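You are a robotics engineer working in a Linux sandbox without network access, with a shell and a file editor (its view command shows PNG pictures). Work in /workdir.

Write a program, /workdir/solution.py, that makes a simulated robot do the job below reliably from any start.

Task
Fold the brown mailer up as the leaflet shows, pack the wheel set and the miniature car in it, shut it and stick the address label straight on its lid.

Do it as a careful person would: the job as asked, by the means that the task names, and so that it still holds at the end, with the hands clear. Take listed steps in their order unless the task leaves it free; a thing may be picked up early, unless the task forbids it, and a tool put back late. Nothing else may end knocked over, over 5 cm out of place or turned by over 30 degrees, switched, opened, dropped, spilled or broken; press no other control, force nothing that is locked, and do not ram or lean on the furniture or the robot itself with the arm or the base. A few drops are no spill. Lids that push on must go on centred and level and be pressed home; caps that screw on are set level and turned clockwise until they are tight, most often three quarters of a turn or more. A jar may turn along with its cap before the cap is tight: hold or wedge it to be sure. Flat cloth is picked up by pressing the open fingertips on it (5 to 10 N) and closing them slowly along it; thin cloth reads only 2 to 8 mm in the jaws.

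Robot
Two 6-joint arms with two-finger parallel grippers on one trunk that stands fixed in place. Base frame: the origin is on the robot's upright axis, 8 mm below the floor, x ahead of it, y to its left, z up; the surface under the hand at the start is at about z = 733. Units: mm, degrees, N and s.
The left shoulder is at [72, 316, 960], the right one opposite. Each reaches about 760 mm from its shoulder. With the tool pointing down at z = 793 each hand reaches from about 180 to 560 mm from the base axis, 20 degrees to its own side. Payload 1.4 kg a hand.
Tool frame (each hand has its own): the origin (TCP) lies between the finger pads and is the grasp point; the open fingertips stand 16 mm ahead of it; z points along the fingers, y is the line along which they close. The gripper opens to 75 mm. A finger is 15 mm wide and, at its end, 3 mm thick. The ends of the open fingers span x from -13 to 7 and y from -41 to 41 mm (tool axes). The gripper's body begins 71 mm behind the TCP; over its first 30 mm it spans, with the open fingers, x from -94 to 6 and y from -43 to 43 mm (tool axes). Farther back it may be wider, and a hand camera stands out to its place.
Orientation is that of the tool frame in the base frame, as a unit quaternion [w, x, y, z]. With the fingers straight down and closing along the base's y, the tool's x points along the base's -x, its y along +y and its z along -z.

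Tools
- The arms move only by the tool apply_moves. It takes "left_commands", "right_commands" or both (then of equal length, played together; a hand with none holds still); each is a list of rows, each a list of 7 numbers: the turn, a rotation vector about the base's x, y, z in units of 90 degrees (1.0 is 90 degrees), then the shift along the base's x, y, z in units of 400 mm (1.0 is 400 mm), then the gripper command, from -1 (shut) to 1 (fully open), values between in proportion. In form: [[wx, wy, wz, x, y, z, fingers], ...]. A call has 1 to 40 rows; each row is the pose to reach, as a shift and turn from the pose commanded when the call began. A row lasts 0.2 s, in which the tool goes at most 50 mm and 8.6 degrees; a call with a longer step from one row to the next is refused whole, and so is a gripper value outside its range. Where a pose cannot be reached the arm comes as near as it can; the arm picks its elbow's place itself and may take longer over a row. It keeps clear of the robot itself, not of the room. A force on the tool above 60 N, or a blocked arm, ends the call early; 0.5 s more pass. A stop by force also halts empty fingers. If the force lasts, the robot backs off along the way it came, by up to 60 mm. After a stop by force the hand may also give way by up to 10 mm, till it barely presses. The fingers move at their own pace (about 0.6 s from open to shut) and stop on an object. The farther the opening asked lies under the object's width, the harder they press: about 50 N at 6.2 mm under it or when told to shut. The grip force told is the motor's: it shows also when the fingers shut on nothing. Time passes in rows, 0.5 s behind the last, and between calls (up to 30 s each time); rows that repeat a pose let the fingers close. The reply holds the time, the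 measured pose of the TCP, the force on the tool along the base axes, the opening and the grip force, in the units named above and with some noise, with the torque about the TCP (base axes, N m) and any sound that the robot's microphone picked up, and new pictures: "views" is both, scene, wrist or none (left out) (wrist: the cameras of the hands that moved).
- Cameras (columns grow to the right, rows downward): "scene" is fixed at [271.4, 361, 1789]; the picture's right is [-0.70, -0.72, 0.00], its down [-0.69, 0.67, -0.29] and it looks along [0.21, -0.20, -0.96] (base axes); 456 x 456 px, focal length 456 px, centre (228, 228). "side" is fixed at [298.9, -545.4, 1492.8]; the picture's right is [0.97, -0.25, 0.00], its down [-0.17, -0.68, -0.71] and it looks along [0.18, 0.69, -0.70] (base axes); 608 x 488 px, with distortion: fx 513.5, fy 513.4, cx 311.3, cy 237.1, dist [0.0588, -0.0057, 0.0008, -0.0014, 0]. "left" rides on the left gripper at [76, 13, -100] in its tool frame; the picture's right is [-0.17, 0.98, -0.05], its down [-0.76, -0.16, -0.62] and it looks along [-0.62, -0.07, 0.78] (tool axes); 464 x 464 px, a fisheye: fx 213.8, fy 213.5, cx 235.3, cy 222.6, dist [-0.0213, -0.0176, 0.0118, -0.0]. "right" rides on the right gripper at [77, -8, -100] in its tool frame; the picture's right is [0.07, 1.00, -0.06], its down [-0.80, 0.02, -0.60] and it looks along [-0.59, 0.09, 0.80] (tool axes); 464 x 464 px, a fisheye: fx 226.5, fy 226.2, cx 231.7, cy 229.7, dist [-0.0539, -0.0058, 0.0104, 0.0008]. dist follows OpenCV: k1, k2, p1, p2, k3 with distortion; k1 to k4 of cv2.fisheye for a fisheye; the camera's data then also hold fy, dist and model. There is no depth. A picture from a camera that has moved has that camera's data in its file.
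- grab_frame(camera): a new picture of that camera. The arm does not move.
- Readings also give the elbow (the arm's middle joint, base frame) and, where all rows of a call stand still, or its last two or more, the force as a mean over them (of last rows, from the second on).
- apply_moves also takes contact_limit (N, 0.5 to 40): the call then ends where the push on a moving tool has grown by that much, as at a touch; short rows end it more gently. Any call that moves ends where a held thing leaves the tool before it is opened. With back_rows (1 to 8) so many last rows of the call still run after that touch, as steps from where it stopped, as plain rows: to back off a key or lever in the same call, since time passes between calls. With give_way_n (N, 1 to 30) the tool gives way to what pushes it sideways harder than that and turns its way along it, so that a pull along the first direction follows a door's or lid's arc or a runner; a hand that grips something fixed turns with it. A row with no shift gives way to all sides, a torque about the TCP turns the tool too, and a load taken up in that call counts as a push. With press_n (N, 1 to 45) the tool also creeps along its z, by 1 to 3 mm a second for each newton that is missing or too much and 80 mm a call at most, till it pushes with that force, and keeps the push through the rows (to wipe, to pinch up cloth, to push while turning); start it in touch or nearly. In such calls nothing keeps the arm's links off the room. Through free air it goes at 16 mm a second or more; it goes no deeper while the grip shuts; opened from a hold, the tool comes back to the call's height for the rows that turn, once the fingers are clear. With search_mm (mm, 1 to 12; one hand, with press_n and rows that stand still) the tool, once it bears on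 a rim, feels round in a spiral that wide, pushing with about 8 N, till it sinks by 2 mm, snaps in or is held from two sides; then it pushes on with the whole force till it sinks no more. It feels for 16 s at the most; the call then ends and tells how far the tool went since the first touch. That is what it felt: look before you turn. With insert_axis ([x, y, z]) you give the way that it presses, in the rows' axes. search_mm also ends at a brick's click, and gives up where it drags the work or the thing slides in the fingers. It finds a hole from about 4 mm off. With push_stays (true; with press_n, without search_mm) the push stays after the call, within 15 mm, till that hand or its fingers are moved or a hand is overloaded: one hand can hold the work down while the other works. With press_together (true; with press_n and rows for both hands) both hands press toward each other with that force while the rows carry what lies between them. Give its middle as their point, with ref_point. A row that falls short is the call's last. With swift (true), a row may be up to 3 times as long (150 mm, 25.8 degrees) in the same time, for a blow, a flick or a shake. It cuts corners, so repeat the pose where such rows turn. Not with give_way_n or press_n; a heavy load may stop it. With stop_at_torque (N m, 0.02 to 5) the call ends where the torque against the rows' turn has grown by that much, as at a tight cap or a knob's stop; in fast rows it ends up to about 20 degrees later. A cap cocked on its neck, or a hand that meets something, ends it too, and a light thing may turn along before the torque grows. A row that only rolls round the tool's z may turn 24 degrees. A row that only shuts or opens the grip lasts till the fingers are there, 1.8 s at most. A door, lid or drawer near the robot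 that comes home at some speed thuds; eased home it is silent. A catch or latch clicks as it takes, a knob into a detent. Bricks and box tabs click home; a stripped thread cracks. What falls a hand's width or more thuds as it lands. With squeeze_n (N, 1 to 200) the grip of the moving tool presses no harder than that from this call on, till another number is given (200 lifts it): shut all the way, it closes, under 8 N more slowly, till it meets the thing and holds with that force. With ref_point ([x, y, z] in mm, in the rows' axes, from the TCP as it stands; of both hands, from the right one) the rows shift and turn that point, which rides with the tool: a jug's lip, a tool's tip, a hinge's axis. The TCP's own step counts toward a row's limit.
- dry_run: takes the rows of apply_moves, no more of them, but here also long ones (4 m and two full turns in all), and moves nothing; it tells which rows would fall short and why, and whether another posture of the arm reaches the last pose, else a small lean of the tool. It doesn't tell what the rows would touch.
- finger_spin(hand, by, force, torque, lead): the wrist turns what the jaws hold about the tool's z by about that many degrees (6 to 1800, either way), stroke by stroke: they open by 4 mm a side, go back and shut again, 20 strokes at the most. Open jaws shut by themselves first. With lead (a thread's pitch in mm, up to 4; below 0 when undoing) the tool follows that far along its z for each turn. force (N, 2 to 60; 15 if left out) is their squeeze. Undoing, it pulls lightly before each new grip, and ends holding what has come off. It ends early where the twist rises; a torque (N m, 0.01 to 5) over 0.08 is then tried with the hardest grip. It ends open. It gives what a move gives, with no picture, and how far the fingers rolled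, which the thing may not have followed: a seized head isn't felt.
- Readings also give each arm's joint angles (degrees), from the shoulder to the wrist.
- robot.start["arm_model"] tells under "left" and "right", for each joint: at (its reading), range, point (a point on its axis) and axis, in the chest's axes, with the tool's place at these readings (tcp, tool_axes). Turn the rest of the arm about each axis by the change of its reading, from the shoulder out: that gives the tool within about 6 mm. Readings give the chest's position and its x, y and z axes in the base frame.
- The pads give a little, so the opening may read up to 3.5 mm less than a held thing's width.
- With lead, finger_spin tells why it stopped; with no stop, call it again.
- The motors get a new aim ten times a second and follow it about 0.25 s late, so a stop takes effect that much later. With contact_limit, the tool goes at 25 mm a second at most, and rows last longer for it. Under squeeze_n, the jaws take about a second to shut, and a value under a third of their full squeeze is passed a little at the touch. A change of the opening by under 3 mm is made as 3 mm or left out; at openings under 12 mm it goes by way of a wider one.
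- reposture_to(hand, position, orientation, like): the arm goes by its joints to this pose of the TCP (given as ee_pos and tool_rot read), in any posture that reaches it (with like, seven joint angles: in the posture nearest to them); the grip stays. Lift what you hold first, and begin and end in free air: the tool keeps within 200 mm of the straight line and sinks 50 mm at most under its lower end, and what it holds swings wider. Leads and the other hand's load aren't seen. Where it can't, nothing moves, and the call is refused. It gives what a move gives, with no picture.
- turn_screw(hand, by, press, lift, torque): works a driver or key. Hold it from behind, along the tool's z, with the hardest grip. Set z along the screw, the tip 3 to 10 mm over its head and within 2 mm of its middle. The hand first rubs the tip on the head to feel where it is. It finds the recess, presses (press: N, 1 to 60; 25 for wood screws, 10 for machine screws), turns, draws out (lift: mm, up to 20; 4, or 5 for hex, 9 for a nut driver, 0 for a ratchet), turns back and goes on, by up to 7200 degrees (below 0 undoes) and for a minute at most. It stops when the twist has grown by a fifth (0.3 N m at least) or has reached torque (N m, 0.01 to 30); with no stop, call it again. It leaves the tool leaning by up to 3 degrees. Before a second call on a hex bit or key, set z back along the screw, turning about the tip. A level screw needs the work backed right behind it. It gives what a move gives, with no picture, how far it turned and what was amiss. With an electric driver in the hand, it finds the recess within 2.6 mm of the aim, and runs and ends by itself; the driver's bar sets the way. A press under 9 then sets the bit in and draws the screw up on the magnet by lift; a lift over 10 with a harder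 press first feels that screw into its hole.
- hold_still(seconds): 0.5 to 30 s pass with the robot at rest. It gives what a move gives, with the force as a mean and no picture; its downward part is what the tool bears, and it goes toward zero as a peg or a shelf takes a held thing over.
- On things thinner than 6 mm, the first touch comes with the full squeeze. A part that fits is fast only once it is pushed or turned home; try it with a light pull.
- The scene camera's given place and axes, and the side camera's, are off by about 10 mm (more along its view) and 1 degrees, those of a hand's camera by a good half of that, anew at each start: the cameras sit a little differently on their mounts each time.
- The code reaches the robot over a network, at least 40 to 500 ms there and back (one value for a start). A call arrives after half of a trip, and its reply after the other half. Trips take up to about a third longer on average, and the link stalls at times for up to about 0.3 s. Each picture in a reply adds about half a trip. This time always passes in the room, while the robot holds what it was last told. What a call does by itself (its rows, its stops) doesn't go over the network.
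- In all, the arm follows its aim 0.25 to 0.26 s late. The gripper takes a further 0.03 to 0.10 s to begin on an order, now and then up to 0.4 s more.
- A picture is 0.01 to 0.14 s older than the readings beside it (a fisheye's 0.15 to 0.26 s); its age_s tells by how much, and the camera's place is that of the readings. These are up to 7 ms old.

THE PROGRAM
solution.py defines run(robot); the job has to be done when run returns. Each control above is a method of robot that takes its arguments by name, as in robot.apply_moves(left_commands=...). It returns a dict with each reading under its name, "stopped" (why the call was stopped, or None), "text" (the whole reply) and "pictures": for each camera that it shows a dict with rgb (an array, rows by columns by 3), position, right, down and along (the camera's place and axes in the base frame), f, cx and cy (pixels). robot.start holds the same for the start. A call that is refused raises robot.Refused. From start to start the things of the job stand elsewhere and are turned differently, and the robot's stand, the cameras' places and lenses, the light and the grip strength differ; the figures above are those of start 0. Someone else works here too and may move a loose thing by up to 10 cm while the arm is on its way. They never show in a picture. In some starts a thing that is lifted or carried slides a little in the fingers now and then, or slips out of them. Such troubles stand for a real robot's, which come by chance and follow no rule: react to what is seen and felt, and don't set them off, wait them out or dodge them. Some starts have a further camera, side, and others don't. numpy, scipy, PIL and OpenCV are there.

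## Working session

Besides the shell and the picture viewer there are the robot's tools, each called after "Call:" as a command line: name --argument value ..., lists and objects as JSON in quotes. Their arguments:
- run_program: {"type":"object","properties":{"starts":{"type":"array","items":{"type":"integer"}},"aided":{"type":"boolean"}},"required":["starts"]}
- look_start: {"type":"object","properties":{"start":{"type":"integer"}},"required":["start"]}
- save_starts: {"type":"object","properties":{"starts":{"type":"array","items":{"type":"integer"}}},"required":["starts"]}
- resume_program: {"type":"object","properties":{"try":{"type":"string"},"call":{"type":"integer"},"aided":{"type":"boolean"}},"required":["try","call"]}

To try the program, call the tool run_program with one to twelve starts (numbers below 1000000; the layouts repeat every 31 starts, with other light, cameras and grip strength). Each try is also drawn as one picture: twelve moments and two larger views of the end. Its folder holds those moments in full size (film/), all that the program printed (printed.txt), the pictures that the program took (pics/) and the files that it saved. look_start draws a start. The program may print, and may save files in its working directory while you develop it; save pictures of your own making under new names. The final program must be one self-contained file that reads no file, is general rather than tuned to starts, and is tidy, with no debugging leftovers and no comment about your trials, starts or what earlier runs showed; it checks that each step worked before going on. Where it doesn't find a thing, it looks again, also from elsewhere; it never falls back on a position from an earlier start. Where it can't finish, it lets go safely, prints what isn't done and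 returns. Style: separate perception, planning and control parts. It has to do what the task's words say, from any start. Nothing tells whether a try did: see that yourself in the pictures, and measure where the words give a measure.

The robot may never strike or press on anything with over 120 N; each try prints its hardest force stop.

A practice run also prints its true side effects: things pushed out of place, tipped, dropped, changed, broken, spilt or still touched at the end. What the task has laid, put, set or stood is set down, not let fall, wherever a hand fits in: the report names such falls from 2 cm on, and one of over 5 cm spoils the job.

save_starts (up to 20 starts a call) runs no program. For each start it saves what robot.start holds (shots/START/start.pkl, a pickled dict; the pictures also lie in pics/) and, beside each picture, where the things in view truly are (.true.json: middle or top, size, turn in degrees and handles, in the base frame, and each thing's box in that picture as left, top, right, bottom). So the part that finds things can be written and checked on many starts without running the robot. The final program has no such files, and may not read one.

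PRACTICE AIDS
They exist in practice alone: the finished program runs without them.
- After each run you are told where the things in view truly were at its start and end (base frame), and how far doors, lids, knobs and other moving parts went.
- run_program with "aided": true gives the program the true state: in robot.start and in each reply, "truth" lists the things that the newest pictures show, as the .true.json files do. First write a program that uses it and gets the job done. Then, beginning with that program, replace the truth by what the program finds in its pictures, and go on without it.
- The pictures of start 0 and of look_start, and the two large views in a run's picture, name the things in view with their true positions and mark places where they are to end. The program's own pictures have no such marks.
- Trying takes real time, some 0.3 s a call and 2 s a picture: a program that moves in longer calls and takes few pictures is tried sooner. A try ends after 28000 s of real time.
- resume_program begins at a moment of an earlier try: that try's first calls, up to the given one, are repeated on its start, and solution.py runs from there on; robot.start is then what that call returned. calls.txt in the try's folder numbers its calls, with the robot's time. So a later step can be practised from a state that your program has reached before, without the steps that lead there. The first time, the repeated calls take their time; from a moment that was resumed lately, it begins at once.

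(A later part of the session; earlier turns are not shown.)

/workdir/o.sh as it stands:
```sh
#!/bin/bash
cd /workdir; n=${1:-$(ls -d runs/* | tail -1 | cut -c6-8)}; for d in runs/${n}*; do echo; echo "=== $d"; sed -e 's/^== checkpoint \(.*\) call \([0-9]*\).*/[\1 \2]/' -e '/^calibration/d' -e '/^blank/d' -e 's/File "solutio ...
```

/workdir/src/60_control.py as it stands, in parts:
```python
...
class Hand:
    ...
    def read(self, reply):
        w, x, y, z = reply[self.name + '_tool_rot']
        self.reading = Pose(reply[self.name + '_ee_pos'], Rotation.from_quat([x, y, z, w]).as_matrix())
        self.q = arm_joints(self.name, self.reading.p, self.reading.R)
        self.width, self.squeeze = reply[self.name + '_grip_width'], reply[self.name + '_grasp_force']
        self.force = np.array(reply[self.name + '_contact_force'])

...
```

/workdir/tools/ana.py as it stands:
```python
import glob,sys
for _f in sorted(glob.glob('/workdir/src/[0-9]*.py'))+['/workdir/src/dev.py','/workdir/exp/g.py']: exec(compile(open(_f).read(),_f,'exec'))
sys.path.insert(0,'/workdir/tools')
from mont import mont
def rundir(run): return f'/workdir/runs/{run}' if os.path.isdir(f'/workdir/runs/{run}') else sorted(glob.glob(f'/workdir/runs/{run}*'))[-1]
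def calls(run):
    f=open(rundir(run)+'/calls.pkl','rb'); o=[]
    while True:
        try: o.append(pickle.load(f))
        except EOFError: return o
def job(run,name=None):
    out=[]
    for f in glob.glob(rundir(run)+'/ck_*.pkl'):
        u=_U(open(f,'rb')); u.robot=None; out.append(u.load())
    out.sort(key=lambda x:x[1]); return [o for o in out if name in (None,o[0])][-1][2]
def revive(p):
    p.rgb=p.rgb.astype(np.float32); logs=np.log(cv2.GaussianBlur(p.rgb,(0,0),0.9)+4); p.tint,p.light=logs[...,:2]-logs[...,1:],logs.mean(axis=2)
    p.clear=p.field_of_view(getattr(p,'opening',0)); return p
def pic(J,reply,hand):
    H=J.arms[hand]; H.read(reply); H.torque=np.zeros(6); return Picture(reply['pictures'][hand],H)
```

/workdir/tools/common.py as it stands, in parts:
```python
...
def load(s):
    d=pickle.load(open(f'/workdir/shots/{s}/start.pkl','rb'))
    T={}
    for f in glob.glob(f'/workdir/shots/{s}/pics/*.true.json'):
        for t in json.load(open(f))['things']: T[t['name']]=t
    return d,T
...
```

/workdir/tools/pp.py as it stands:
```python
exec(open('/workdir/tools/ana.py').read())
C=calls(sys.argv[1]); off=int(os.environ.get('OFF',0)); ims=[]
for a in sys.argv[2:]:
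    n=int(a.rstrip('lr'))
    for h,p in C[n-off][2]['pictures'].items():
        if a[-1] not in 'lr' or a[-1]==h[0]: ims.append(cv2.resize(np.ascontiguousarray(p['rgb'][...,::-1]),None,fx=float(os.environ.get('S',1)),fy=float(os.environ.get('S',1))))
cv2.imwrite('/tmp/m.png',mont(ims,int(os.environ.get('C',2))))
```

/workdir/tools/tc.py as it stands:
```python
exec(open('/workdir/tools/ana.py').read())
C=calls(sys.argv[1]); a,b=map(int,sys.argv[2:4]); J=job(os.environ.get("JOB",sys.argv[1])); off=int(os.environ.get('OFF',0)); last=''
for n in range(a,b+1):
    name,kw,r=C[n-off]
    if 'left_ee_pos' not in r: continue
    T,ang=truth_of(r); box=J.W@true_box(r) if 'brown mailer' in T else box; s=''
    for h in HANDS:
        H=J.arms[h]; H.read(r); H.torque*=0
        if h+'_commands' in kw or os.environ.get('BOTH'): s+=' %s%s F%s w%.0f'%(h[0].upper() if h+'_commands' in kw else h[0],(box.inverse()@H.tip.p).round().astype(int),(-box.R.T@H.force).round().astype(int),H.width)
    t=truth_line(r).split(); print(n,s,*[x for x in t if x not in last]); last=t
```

```bash
cd /workdir && ./o.sh
```

```text
=== runs/089_start63
table [46.8 527.9 731.7] 14 484.0 feeder [562.9 -123.7] -84 stations 390,120,10:22 390,-20,-90:2 380,-80,-90:13 410,0,-90:3 400,100,-90:3
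[survey 20]
 #57 fit 0.52 [1 -4 0]
[slide_blank 92]
#112 left hand out of reach (row 6: meet the robot's body; short by 5.0 mm and 1.0 degrees)
 #116 l[-45 -81 12] e[-7 14 -6] F[0 -2 -17] w0 
#128 left hand out of reach (row 6: meet the robot's body; short by 8.0 mm and 1.0 degrees)
 #131 l[-45 -73 27] e[-9 13 -17] F[0 1 -8] w0 
 #132 l[-45 -81 12] e[-10 18 -6] F[1 -2 -20] w1 moved[0 0 0] t3
 #133 l[-45 -84 12] e[-7 -3 2] F[1 -1 -4] w75 moved[2 6 -1] t0
#144 left hand out of reach (row 6: meet the robot's body; short by 7.0 mm and 1.0 degrees)
Backing off: left hand out of reach, approached as far as the arm can: row 1 (row 1: the arm would meet the robot's body; short by 6.0
#175 left hand out of reach (row 5: meet the robot's body; short by 8.0 mm and 1.0 degrees)
 #179 l[-45 -81 12] e[-6 12 -6] F[1 -2 -17] w0 F=9 moved[-3 -12 0] t2
prise_edges | prise_up | tries | <run_path>.Failure: the front could not be bent up

=== runs/089_start72
table [298.4 406.3 721.5] -7 472.0 feeder [571.3 -374.2] -120 stations 420,40,10:1 440,0,-90:0 440,0,-90:1 440,0,-90:0 410,100,-90:3
[survey 20][slide_blank 88][prise_edges 114]
#122 the left forearm leant on something, up to 5 N
[back_wall 142]
#149 right hand out of reach (row 17: meet the other arm; short by 6.0 mm and 1.0 degrees)
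 #158 fit 0.66 [-1 -2 0] lfe=-19(-12)
[front_wall 158]
 #199 fit 0.73 [-1 0 0] lfe=96(101)
[left_ears 205]
#217 heard: click, click
[left_wall 223][right_ears 256]
 #266 r[85 30 30] e[-7 1 -1] F[-1 -1 1] w17 rT=79 rI=90 moved[0 0 0] t3
 #267 r[85 30 32] e[-6 1 -2] F[0 -2 2] w16 rT=77 rI=94 moved[0 0 0] t3
 #268 r[85 30 34] e[-6 1 -3] F[0 -2 2] w15 rI=97 moved[0 0 0] t3
#271 heard: click, click
 #273 r[76 30 20] e[4 -10 -11] F[-1 0 -26] w28 
[right_wall 277][pack 309][crease_lid 362]
 #371 l[-90 -100 102] e[0 0 -1] F[-1 -1 -1] w40 moved[-88 -18 -2] t0
 #379 l[-15 23 134] e[-2 -1 -3] F[1 -1 -2] w48 lid=9 flap=120
 #380 l[-15 -24 73] e[0 9 4] F[-1 -2 -3] w46 lid=66 flap=124
 #381 l[-15 -41 74] e[0 13 2] F[0 -1 -3] w75 lid=72 flap=103
 #382 l[-15 -42 60] e[-2 12 0] F[-1 -2 -4] w75 lid=87 flap=93
[shut 389]
label [2.6 -9. 0. -0. 0. -0.1] 0.8653846153846154
[stick_label 406]
label [1.9 1.1 0. 0. 0. -0.4] 1.0
[smooth_label 450]
=== runs/089_start73
table [270.2 381.3 719.8] -6 452.0 feeder [447. -525.3] -129 stations 420,40,10:1 430,0,-90:0 430,0,-90:0 430,0,-90:1 410,100,-90:2
[survey 20]
 #38 fit 0.40 [-10 1 1]
 #59 fit 0.44 [-11 1 1]
 #67 fit 0.41 [-2 2 1]
[slide_blank 92][prise_edges 118]
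#122 stopped in row 9 (right hand): the arm was blocked (hand on something outside)
Backing off: stopped in row 9 (right hand): the arm was blocked (hand on something outside); the commanded pose is now the measured one
 #140 l[-30 248 33] e[2 15 -4] F[1 -3 -2] w22 flap=19
Backing off: the left hand did not get to its place
 #153 fit 0.74 [-1 0 0] flap=14(19)
#157 stopped in row 9 (right hand): the arm was blocked (hand on something outside)
Backing off: stopped in row 9 (right hand): the arm was blocked (hand on something outside); the commanded pose is now the measured one
#172 stopped in row 9 (right hand): the arm was blocked (hand on something outside)
Backing off: stopped in row 9 (right hand): the arm was blocked (hand on something outside); the commanded pose is now the measured one
do | fold_back_wall | tries | <run_path>.Failure: the back wall does not stay up

=== runs/089_start74
table [327.9 490.8 732.2] -19 484.0 feeder [447. -441.2] -87 stations 420,40,10:1 420,0,-90:0 380,60,-90:4 400,-60,-100:3 400,100,-90:3
[survey 20]
 #32 minia [606. 327.] 2 [69. 27.] err [-6.4 -1.2] -1
[slide_blank 77][prise_edges 103][back_wall 131][front_wall 144][left_ears 191]
#204 heard: click, click
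 #206 l[-76 30 20] e[-5 -9 -10] F[0 0 -26] w28 
[left_wall 210]
 #220 l[-90 -100 102] e[-1 0 0] F[-1 0 0] w40 moved[-55 -36 -1] t0
 #221 fit 0.61 [-1 -9 3]
 #222 fit 0.52 [-1 18 -5]
 #226 l[-85 -5 35] e[-3 0 -3] F[1 1 -1] w9 moved[-4 4 3] t0
 #228 fit 0.65 [-1 -6 2]
[right_ears 253]
#281 heard: click, click
[right_wall 287][pack 328][crease_lid 381]
 #390 l[-90 -100 102] e[-2 1 0] F[0 0 1] w40 moved[-148 -12 7] t0
 #391 fit 0.70 [-1 13 1] lid=-12(-0)
 #398 l[-15 23 134] e[-1 -4 2] F[-1 -3 -5] w48 lid=13 flap=126
 #399 l[-15 -24 73] e[-2 -4 2] F[2 4 -7] w46 lid=71 flap=122
 #401 l[-15 -42 60] e[-4 7 11] F[4 -1 -15] w75 lid=76
 #408 fit 0.84 [0 1 0] flap=83(101)
[shut 423]
label [1.8 -4.5 -0. -0. -0. -0.4] 0.8653846153846154
[stick_label 440]
label [-0.8 0.8 0. 0. 0. 0. ] 1.0
[smooth_label 484]
=== runs/089_start76
table [160.8 453.3 735.5] 11 480.0 feeder [545.2 -260.6] -51 stations 410,60,10:2 410,0,-90:0 380,140,-80:4 380,-60,-100:4 440,160,-80:9
[survey 20][slide_blank 64][prise_edges 90][back_wall 118][front_wall 131][left_ears 178]
#200 heard: click, click
[left_wall 206][right_ears 248]
#274 heard: click, click
[right_wall 280][pack 321][crease_lid 374]
 #391 l[-15 23 134] e[0 -1 -1] F[-1 -1 -3] w48 lid=12 flap=119
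 #392 l[-15 -24 73] e[1 4 5] F[1 1 -6] w45 lid=68 flap=117
 #393 l[-15 -41 74] e[0 12 2] F[-1 -1 -3] w75 lid=73 flap=102
 #394 l[-15 -42 60] e[0 11 0] F[-1 -2 -3] w75 lid=88 flap=92
[shut 401]
label [0.4 -6.4 0. 0. 0. 0. ] 0.8269230769230769
[stick_label 418]
label [2.6 -0.4 0. 0. 0. -1.1] 1.0
[smooth_label 462]
=== runs/089_start77
table [187.2 620.9 726.8] 13 484.0 feeder [552.8 -205.2] -81 stations 410,100,10:4 410,20,-90:0 410,120,-90:9 420,100,-80:7 410,100,-90:3
[survey 20][slide_blank 63][prise_edges 89][back_wall 117][front_wall 130]
 #140 l[-90 -100 102] e[0 0 0] F[-3 -1 1] w40 F=82 B=82 moved[0 -40 -84] t0
fold_left_ears | bring_to | tries | <run_path>.Failure: the mailer could not be moved into place
```

```bash
cd /workdir && python3 tools/tc.py 089_start77 131 160 | cut -c1-130; echo; python3 tools/tc.py 089_start73 119 146 | cut -c1-130; python3 - <<'E'
exec(open('/workdir/tools/ana.py').read())
C=calls('089_start73')
for n in (121,122,135,136,137): r=C[n][2]; print(n,r['right_joint angles'],r['right_contact_force'],r['right_torque'],r['right_ee_pos'],np.round(np.array(C[n][1].get('right_commands',[[0]*7])[-1])*[90,90,90,400,400,400,1]))
C=calls('089_start77')
for n in (136,137,145,146): r=C[n][2]; print(n,r['left_joint angles'],r['left_contact_force'],r['left_torque'],r['left_ee_pos'],np.round(np.array(C[n][1].get('left_commands',[[0]*7])[-1])*[90,90,90,400,400,400,1]))
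E
```

```text
131  L[-49  13   5] F[ 2 -1 -1] w0 box [428, 101, 728] 9 t0 B=90 F=86 lbe=-29 lfe=-13 rbe=-29
132  L[-48  13  96] F[0 0 1] w0 8 B=89 flap=-17
133  R[-280 -563  248] F[1 0 1] w0
134  L[-36 -62  81] F[ 4 -5 -1] w40 rfe=-13
135  L[-32 -54  31] F[-3  3  0] w40
136  L[-33 -52  31] F[-1  1  0] w2 100, B=87 F=92
137  L[-33 -52  30] F[ 0 -1  0] w2
138  L[-28 -59  32] F[ 4 -3 -2] w3 [445, 63, 733] -77 t3 B=82 F=87 rO=3
139  L[-10 -75  36] F[ 0  1 -1] w40 [440, 61, 728] -76 t0 F=84 rbe=-29
140  L[ -79 -105  103] F[-3  0  1] w40 [434, F=82 flap=-17
141  L[-75 -61 209] F[ 0 -1  0] w0 R[ 111 -108  205] F[0 0 0] w0
142  R[ 491 -325  250] F[3 1 0] w0
143  L[-35 -65  82] F[3 0 0] w40 rfe=-13
144  L[-30 -54  33] F[ 2  2 -1] w40
145  L[-29 -53  34] F[0 1 0] w2 B=81 F=92
146  L[-28 -54  33] F[ 3  2 -2] w2
147  L[-24 -59  34] F[ 6 -2 -5] w3 [440, 62, 733] -78 t3 B=82 F=88 rO=3
148  L[ -5 -76  39] F[ 1  1 -1] w40 [438, 728] -77 t0 F=83 rbe=-28
149  L[ -74 -105  100] F[-1  0  0] w40 [433, 61, -78 F=82 flap=-17
150  L[-72 -63 207] F[-1 -1  0] w0 R[ 115 -103  207] F[0 1 0] w0
151  R[ 501 -313  249] F[3 1 2] w0
152  L[-36 -65  81] F[2 0 0] w40 rfe=-13
153  L[-31 -55  33] F[-1  1  1] w40
154  L[-30 -53  33] F[ 0  1 -1] w2 [432, 62, -77 B=81 F=92
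155  L[-30 -53  32] F[ 1  2 -1] w2 [431,
156  L[-26 -57  33] F[ 7 -2 -6] w3 [434, 61, 733] -79 t3 B=82 F=90 rO=3
157  L[ -7 -75  33] F[1 0 0] w40 63, 728] t0 F=85 rbe=-28
158  L[ -72 -107  102] F[-1  0  1] w40 [431, F=83 flap=-17
159  L[-69 -64 207] F[0 0 0] w0 R[ 120 -101  206] F[0 1 0] w0
160  R[ 513 -304  247] F[-2 -2 -1] w0

119  L[-31 249 170] F[ 1  0 -1] w0 box [425, 39, 720] -5 t0 F=13 flap=15 rbe=1
120  R[  4 -18  44] F[-2  0  1] w0
121  R[  8 -18  11] F[ 1  0 -1] w0
122  R[  2 -16   5] F[-1  0  1] w0 [424, -6
123  L[-30 249 171] F[1 1 1] w0 R[  3 -17   4] F[ 1  1 -3] w0
124  L[-30 249 171] F[2 0 1] w25
125  R[  5 -11  14] F[ 2  0 -4] w25 -5
126  R[  0 -19 115] F[ 1 -1  1] w25 [423, 36, -6
127  L[-241  438  250] F[1 1 1] w0
128 
129  R[-145 -567  239] F[-1  1 -1] w0 flap=15
130 
131  L[-240  440  252] F[1 1 1] w0
132  L[-77 144 213] F[ 0  0 -1] w0 R[-59 -48 215] F[1 1 2] w0 F=13
133  L[ -7 206 188] F[1 0 0] w0 R[ 22 -97 187] F[ 4  0 -1] w0
134  L[-32 248 168] F[-2 -1 -1] w0
135  R[ 12 -19  45] F[-3 -2  1] w0 rbe=1
136  R[ 11 -18  13] F[-2 -2  2] w0
137  R[  5 -27  -9] F[  3   2 -37] w0
138  L[-65 241 176] F[ 0 -1  0] w0
139  L[-29 283  55] F[ 3  2 -1] w22 flap=15
140  L[-27 263  30] F[ 1 -3 -2] w22 flap=19
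141  L[-28 261  27] F[ 1  0 -1] w0 flap=20
142  L[ -29 -104  170] F[ 2 -1  0] w0
143  L[ -29 -104  170] F[ 2 -1  0] w0
144  L[ -28 -105  170] F[-1  1  0] w0 R[ 11 -19   5] F[ 0 -1  1] w0
145  L[ -29 -104  170] F[1 0 1] w25
146  R[ 11 -19   4] F[0 0 0] w0
121 [22.7, 59.1, 0.0, 94.1, -1.4, 45.3, 39.8] [-1.2, 0.0, 1.3] [-0.04, 0.05, -0.07] [433.5, 5.1, 736.2] [  0.  -0.   0.   1.   1. -31.  -1.]
122 [22.8, 60.3, 0.0, 94.8, -3.6, 43.7, 40.4] [1.3, -0.1, -0.6] [0.03, -0.06, 0.03] [427.4, 6.6, 729.8] [ -33.   13.    0. -107. -107. -155.   -1.]
135 [22.1, 53.4, 0.0, 95.7, 2.8, 45.0, 39.0] [3.6, 1.4, -0.9] [-0.01, 0.04, 0.05] [434.8, -0.1, 769.9] [   4.   -4.   -7.  -11.   77. -150.   -1.]
136 [22.3, 58.5, 0.0, 94.7, -1.4, 45.0, 39.2] [2.4, 1.3, -2.2] [0.07, 0.02, 0.01] [434.2, 1.4, 738.5] [  0.  -0.   0.   3.   1. -30.  -1.]
137 [22.1, 60.5, 0.0, 95.7, -2.2, 46.8, 38.7] [-3.1, -2.0, 37.3] [0.28, -0.14, -0.05] [426.9, -6.5, 716.8] [ -33.   13.    0. -107. -107. -154.   -1.]
136 [36.3, 41.9, 0.0, 94.9, 31.0, 97.3, 44.4] [1.4, -1.1, -0.2] [0.02, 0.05, 0.0] [399.6, 38.8, 774.6] [-0.  0.  0.  0. -0.  0. -1.]
137 [36.3, 42.0, 0.0, 94.9, 31.0, 97.2, 44.4] [-0.6, 1.0, -0.1] [-0.03, -0.09, 0.0] [399.4, 39.1, 774.2] [ 0.  0. -0. -2.  2. -3. -1.]
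145 [34.4, 36.0, 0.0, 104.8, 29.0, 77.9, -39.7] [-0.6, -0.2, -0.3] [0.04, -0.01, 0.01] [374.6, 75.5, 777.1] [-0.  0.  0. -0. -0.  0. -1.]
146 [34.7, 36.1, 0.0, 104.7, 29.1, 78.0, -39.7] [-3.1, 2.5, 2.3] [-0.21, -0.08, 0.02] [373.5, 74.6, 776.9] [ 0.  0. -0. -2.  1. -3. -1.]
```

```bash
cd /workdir && cat tools/lag.py; ls runs/089_start73/film; sed -n '139,143p' runs/089_start73/calls.txt | cut -c1-100; python3 - <<'E'
exec(open('/workdir/tools/ana.py').read())
C=calls('089_start73')
for n in (139,140,141): r=C[n][2]; print(n,r['left_joint angles'],r['left_contact_force'],r['left_torque'],r['left_ee_pos'],r['t'])
import json
for s in range(31):
    o={}
    for f in glob.glob(f'/workdir/shots/{s}/pics/*.true.json'):
        d=json.load(open(f)); d=d if isinstance(d,list) else d.get('things',d)
        for t in d:
            if 'crate cover' in t['name']: o=t
    print(s,[[int(v) for v in c] for k,c0 in o.items() if 'corner' in k for c in c0][:2],end='; ')
E
C=2 S=0.9 python3 tools/pp.py 089_start73 138 133l
```

```text
exec(open('/workdir/tools/ana.py').read())
def reading(r,h):
    w,x,y,z=r[h+'_tool_rot']; return Pose(r[h+'_ee_pos'],Rotation.from_quat([x,y,z,w]).as_matrix())
for run in sys.argv[1:]:
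    C=calls(run); cmd={h:reading(C[0][2],h) for h in HANDS}; top=[]; k=0
    for n,(name,kw,r) in enumerate(C):
        if name=='reposture_to': w,x,y,z=kw['orientation']; cmd[kw['hand']]=Pose(kw['position'],Rotation.from_quat([x,y,z,w]).as_matrix())
        if name!='apply_moves': continue
        m=re.search(r'row (\d+)',r['stopped'] or (r['text'] if 'out of reach' in r['text'] else ''))
        for h in HANDS:
            if h+'_commands' in kw:
                rows=kw[h+'_commands']; a=np.array(rows[min(int(m[1]),len(rows))-1 if m else -1]); cmd[h]=Pose(cmd[h].p+400*a[3:6],turn(90*a[:3])@cmd[h].R)
                R=reading(r,h); d=arm_joints(h,cmd[h].p,cmd[h].R)-arm_joints(h,R.p,R.R)
                if r['stopped'] and 'blocked' in r['stopped'] and h in r['stopped'] and k<2: k+=1; print('  BLOCKED',run,n,h,m[1],len(rows),d.round(),'%.0f'%cmd[h].gap(R)[0])
                elif not m: top.append((np.abs(d),cmd[h].gap(R)[0]))
        if r['stopped']: cmd={h:reading(r,h) for h in HANDS}
    print(run,np.max([t[0] for t in top],axis=0).round(),'%.0f'%max(t[1] for t in top))
00_0s.png
01_27s.png
02_55s.png
03_91s.png
04_115s.png
05_152s.png
06_182s.png
07_234s.png
08_292s.png
09_363s.png
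10_450s.png
11_530s.png
139 412.7 s apply_moves
140 416.2 s apply_moves
141 417.9 s apply_moves
142 426.9 s apply_moves
143 430.8 s apply_moves
139 [-18.9, 59.1, 0.0, 74.4, 68.2, 51.6, -30.7] [-3.3, -2.0, 1.4] [0.06, -0.03, -0.01] [418.4, 332.5, 781.4] 412.7
140 [-17.5, 62.6, 0.0, 75.9, 64.1, 47.8, -31.6] [-0.8, 3.3, 1.8] [0.11, -0.04, 0.02] [417.6, 313.3, 755.6] 416.2
141 [-17.9, 64.5, 0.0, 74.7, 65.7, 46.0, -32.7] [-1.4, 0.4, 1.1] [0.08, 0.04, -0.05] [415.6, 311.1, 752.7] 417.9
0 []; 1 []; 2 []; 3 []; 4 []; 5 []; 6 []; 7 []; 8 []; 9 []; 10 []; 11 []; 12 []; 13 []; 14 []; 15 []; 16 []; 17 []; 18 []; 19 []; 20 [[476, 1045, 813], [-22, 1092, 813]]; 21 []; 22 []; 23 []; 24 []; 25 []; 26 []; 27 []; 28 []; 29 []; 30 []; 
```

View /tmp/m.png

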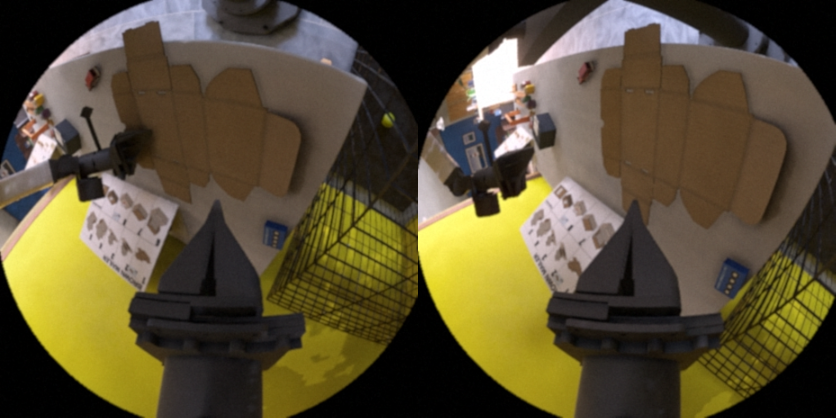

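```bash
cd /workdir && python3 tools/lag.py 089_start73 089_start72 089_start74 089_start76 086_start65 086_start67 086_start68 086_start71 079_start44; python3 tools/tc.py 089_start63 93 122 | cut -c1-120; cat tools/why.py; python3 tools/why.py 089_start63 | cut -c1-260
```

```text
  BLOCKED 089_start73 122 right 9 9 [-0. 13.  5. 12. 26. -8.] 209
  BLOCKED 089_start73 157 right 9 9 [ 0. 12.  5. 12. 28. -8.] 209
089_start73 [ 1. 12.  5. 19. 23.  7.] 195
089_start72 [ 3. 11.  6. 15. 22.  5.] 190
089_start74 [ 3. 11.  6. 15. 25.  6.] 183
089_start76 [ 3. 11.  6. 15. 25.  6.] 183
086_start65 [ 3. 11.  6. 16. 26.  6.] 180
086_start67 [ 3. 11.  6. 16. 23.  6.] 191
086_start68 [ 3. 12.  7. 16. 26.  5.] 181
086_start71 [ 3. 11.  6. 16. 26.  6.] 182
  BLOCKED 079_start44 163 right 9 9 [ 0. 14.  5. 15. 26. -7.] 242
  BLOCKED 079_start44 179 right 9 9 [ 0. 14.  6. 15. 26. -7.] 243
079_start44 [ 2. 10.  7. 20. 18.  5.] 197
93  R[-294 -570  252] F[1 0 0] w0 box [394, 115, 727] 11 t0
94  L[-36 257 178] F[1 1 0] w0
95  L[  0 251  89] F[3 0 0] w62
96  L[  0 251  21] F[ 0  0 -2] w62
97  L[ -2 251   4] F[ 0  0 -2] w62
98  L[ -2 244   4] F[-1 -1 -1] w62
99  L[ -8 243  -4] F[ -2  -8 -27] w62 [395, 114,
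100  L[ -3 235  15] F[ -1  -4 -29] w55 112, flap=42
101  L[ -6 246   3] F[ -2  -2 -28] w53 110, 728] flap=14
102  L[ -2 254  10] F[-1 -1 -7] w70 flap=13
103  L[  2 260  94] F[-2  1  1] w70 727]
104  L[-44 264 173] F[0 0 0] w0
105  L[-16 333 150] F[1 1 0] w0
106  R[-293 -565  252] F[ 1 -1  1] w0
107  L[-36  66 176] F[0 0 1] w0
108  L[-48 -88  90] F[ 1 -4  0] w69
109  L[-47 -90  20] F[ 0 -1 -1] w69
110  L[-47 -89   6] F[ 1 -2 -4] w69
111  L[-47 -87   5] F[ 0  3 -2] w69
112  L[-55 -84  -3] F[  0   7 -24] w69 113,
113  L[-55 -83  -3] F[  0   7 -24] w69
114  L[-55 -83  -3] F[  0   8 -24] w69
115  L[-51 -69  15] F[-1  1 -7] w32 112, F=2
116  L[-54 -59   2] F[  0  -2 -17] w0 [394, 106,
117  L[-48 -94  13] F[ 0  1 -6] w75 111, 10 F=2
118  L[ -40 -102   99] F[ 1 -1  1] w75 [396, 112, 11
119  L[-39  57 178] F[0 1 1] w75
120  flap=13
121  L[-47  68 174] F[-1  1 -1] w0
122  L[ 38 105 145] F[2 0 0] w0
exec(open('/workdir/tools/ana.py').read())
def why(load,pose,table):
    out=[]
    for hand,(p,R) in load.tcps[np.argmin(np.abs(load.LANES-pose.p[1]))].items():
        r=reserves(hand,pose@p,pose.R@R); i,j=np.unravel_index(r.argmin(),r.shape)
        out.append('%s res %.0f j%d at%s n%d body %.0f'%(hand[0],r.min(),j,p[i].round().astype(int),(r.min(axis=1)<4).sum(),3*r[:,-1].min()))
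    c=table.clearance(pose@load.hull); out.append('clr %.0f at%s mar %.0f'%(c.min(),load.hull[c.argmin()].astype(int),table.margin(pose@load.feet).min()))
    return ' | '.join(out)
for run in sys.argv[1:]:
    J=job(run,'survey'); J.plan(); t=J.table; print(run,t.pose.p,'%.0f'%t.pose.yaw,t.depth,'feeder',t.feeder.pose.p[:2])
    for n,p in J.stations.items():
        c=J.loads[n].cost(p,t)
        if c>4: print('  ',n,p.p[:2],'%.0f cost %.0f'%(p.yaw,c),why(J.loads[n],p,t))
089_start63 [ 46.8 527.9 731.7] 14 484.0 feeder [ 562.9 -123.7]
   long walls [390. 120.] 10 cost 22 l res -0 j13 at[-144   57  -40] n1 body -1 | r res -16 j12 at[-52 -63  38] n2 body -0 | clr 7 at[  90 -200   70] mar 161
   right [380. -80.] -90 cost 13 l res 13 j13 at[-115  -49    4] n0 body 40 | r res -1 j13 at[ 154 -178  -65] n25 body -4 | clr 19 at[120 150  90] mar 111
```

```bash
cd /workdir && cat src/44_track.py; cat tools/vfit.py; python3 tools/vfit.py 089_74_391 089_74_221 089_73_059
```

```text
# =====================================================================================================
# Perception: the mailer as it is being folded
# =====================================================================================================

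class View:
    """A picture with what it shows of card, of the ground behind it, and of edges."""

    def __init__(self, picture, palette):
        self.picture = picture
        self.card, self.ground = palette.card_and_ground(picture)
        image = np.dstack([picture.light, 0.3 * cv2.GaussianBlur(np.clip(palette.hues(picture)[0], -0.3, 1), (0, 0), 1.0)])
        self.slopes = np.dstack([cv2.Sobel(image, -1, *order) / 8 for order in ((1, 0), (0, 1))]).astype(np.float32)
        self.open = cv2.dilate(self.card + self.ground, np.ones((5, 5))).astype(np.float32) * picture.clear


class PanelMatches:
    """Points of the panels' edges that aren't hidden, and the clearest edge of the picture near each of them."""

    def __init__(self, view, mailer, radius):
        points, tangents, _ = mailer.edges()
        self.picture, pixels = view.picture, view.picture.project(points)
        along = view.picture.project(points + tangents) - pixels
        shown = (np.linalg.norm(along, axis=1) > 0.35) & (sample(view.open, pixels) > 0.5) & ~mailer.hides(points, view.picture.pose.p)
        along = unit(along)
        normals, offsets = np.c_[along[:, 1], -along[:, 0]], np.arange(-radius - 1, radius + 1.1, 0.5)
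        slopes = sample(view.slopes, pixels[:, None] + normals[:, None] * offsets[:, None])[shown].reshape(-1, len(offsets), 2, 2)
        across, lengthwise = (np.linalg.norm(np.einsum('nd,nkdc->nkc', way[shown], slopes), axis=2) for way in (normals, along))
        peak = (across >= np.roll(across, 1, axis=1)) & (across >= np.roll(across, -1, axis=1)) & (np.abs(offsets) <= radius)
        strength = peak * ramp(across - 2 * lengthwise, 0.002, 0.02) * (1 - (offsets / (radius + 1)) ** 2)
        best = strength.max(axis=1)
        self.shown, self.found = len(best), np.flatnonzero(shown)[best > 0.3]
        self.normals = normals[self.found]
        self.pixels = pixels[self.found] + offsets[strength.argmax(axis=1)[best > 0.3], None] * self.normals
        distinct = np.unique(self.pixels // 5 @ (1000, 1), return_index=True)[1]
        self.support = best[best > 0.3][distinct].sum() - 0.5 * np.sum(1 - best)

    def misses(self, edges, camera):
        return np.sum((self.picture.project(edges[0][self.found], camera) - self.pixels) * self.normals, axis=1) / 2


class MailerFit:
    """The mailer's pose and the angles of its bent panels, as measured in some pictures."""

    def __init__(self, pictures, palettes, table, expected, ranges):
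        self.views = [View(picture, palettes[picture.hand]) for picture in pictures]
        self.table, self.expected = table, expected
        self.ranges = {**{wall: (66, 96) for wall in ('back', 'front') if expected.angles.get(wall, 0) > 60}, **ranges}
        self.mailer = self.fit(expected)
        if self.share_shown(self.mailer) < 0.62:
            self.mailer = max([self.mailer] + [self.fit(start) for start in self.search_poses(expected)], key=self.support)
        self.agreement = self.share_shown(self.mailer)
        self.good = self.agreement > 0.5

    def share_shown(self, mailer):
        """The share of the model's edges that the pictures show."""
        matches = [PanelMatches(view, mailer, 2) for view in self.views]
        return sum(len(match.found) for match in matches) / max(sum(match.shown for match in matches), 200)

    def cover(self, mailer):
        rims = mailer.rims()
        return sum(np.sum((view.card - 0.3 * view.ground)[view.picture.silhouette(rims) > 0]) for view in self.views)

    def support(self, mailer):
        return sum(PanelMatches(view, mailer, 3).support for view in self.views)

    def search_poses(self, mailer):
        """For each of several turns, the place on the table where the mailer covers most card."""
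        def best_near(middle, reach, step, yaw):
            places = [p for p in level_grid(middle.pose, reach, reach, step).reshape(-1, 3) if min(self.table.margin(p), self.table.clearance(p)) > 0]
            return max((Mailer(level_pose(*p, yaw), mailer.angles) for p in places), key=self.cover, default=middle)

        rough = best_near(best_near(mailer, 280, 40, mailer.pose.yaw), 40, 20, mailer.pose.yaw)
        return [best_near(rough, 24, 8, mailer.pose.yaw + turned) for turned in range(-36, 37, 12)]

    def search_angles(self, mailer):
        for name, (low, high) in self.ranges.items():
            mailer = max((mailer.folded({name: angle}) for angle in range(low, high + 1, 3)),
                         key=lambda trial: self.support(trial) - 0.05 * abs(trial.angles[name] - self.expected.angles[name]))
        return mailer

    def adjust(self, start, stages):
        """Draws the model's edges onto those of the pictures."""
        names = [name for name in start.angles if 'top' not in name]

        def changed(values):
            return Mailer(start.pose @ level_pose(*values[:2], 0, values[2]), start.angles).folded(
                {name: start.angles[name] + change for name, change in zip(names, values[3:])})

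        def misses(values):
            edges = changed(values).edges()
            return np.concatenate([found.misses(edges, found.picture.pose) for found in matches])

        values, spread = np.zeros(3 + len(names)), np.r_[15, 15, 6, np.full(len(names), 6.0)]
        for radius, tolerance in stages:
            matches = [EdgeMatches(view.picture, view.card, view.ground, changed(values), radius) for view in self.views]
            matches += [PanelMatches(view, changed(values), radius) for view in self.views if radius <= 10]
            values, _ = refine(misses, values, spread, tolerance, rounds=2)
        return changed(values)

    def fit(self, start):
        rough = self.adjust(start, ((18, 4), (10, 2), (5, 1)))
        return self.adjust(self.search_angles(Mailer(rough.pose, start.angles)), ((6, 1.5), (3, 0.7)))
import sys; args=sys.argv[1:]; __name__='x'
exec(open('/workdir/tools/tfit.py').read())
ims=[]; S=float(os.environ.get('S',2.2))
for a in args:
    r,s,n,*k=a.split('_'); P,pal,exp,rng,true=loadfit(f'runs/{r}_start{s}/fit_{n}.pkl'); F=MailerFit(P,pal,Table(Pose((150,520,727)),900,Block(Pose(),(1,1,1))),exp,rng)
    for p in [P[int(i)] for i in k] or P:
        q=p.project(np.vstack((true or F.mailer).rims()+F.mailer.rims())).astype(int); a0=np.maximum(q.min(0)-8,0); b=q.max(0)+8
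        im=cv2.resize((255*(p.rgb[...,::-1]/230)**.7*(0.6+0.4*p.clear[...,None]))[a0[1]:b[1],a0[0]:b[0]].clip(0,255).astype(np.uint8),None,fx=S,fy=S,interpolation=cv2.INTER_CUBIC)
        for m,c in ((true,(0,0,255)),(F.mailer,(0,255,0))):
            if m:
                pts=m.edges()[0]; pts=pts[~m.hides(pts,p.pose.p)]
                for x in (p.project(pts)-a0+.5)*S: cv2.circle(im,(x*16).astype(int),18,c,-1,cv2.LINE_AA,4)
        ims.append(im)
cv2.imwrite('/tmp/m.png',mont(ims,int(os.environ.get('C',2))))
```

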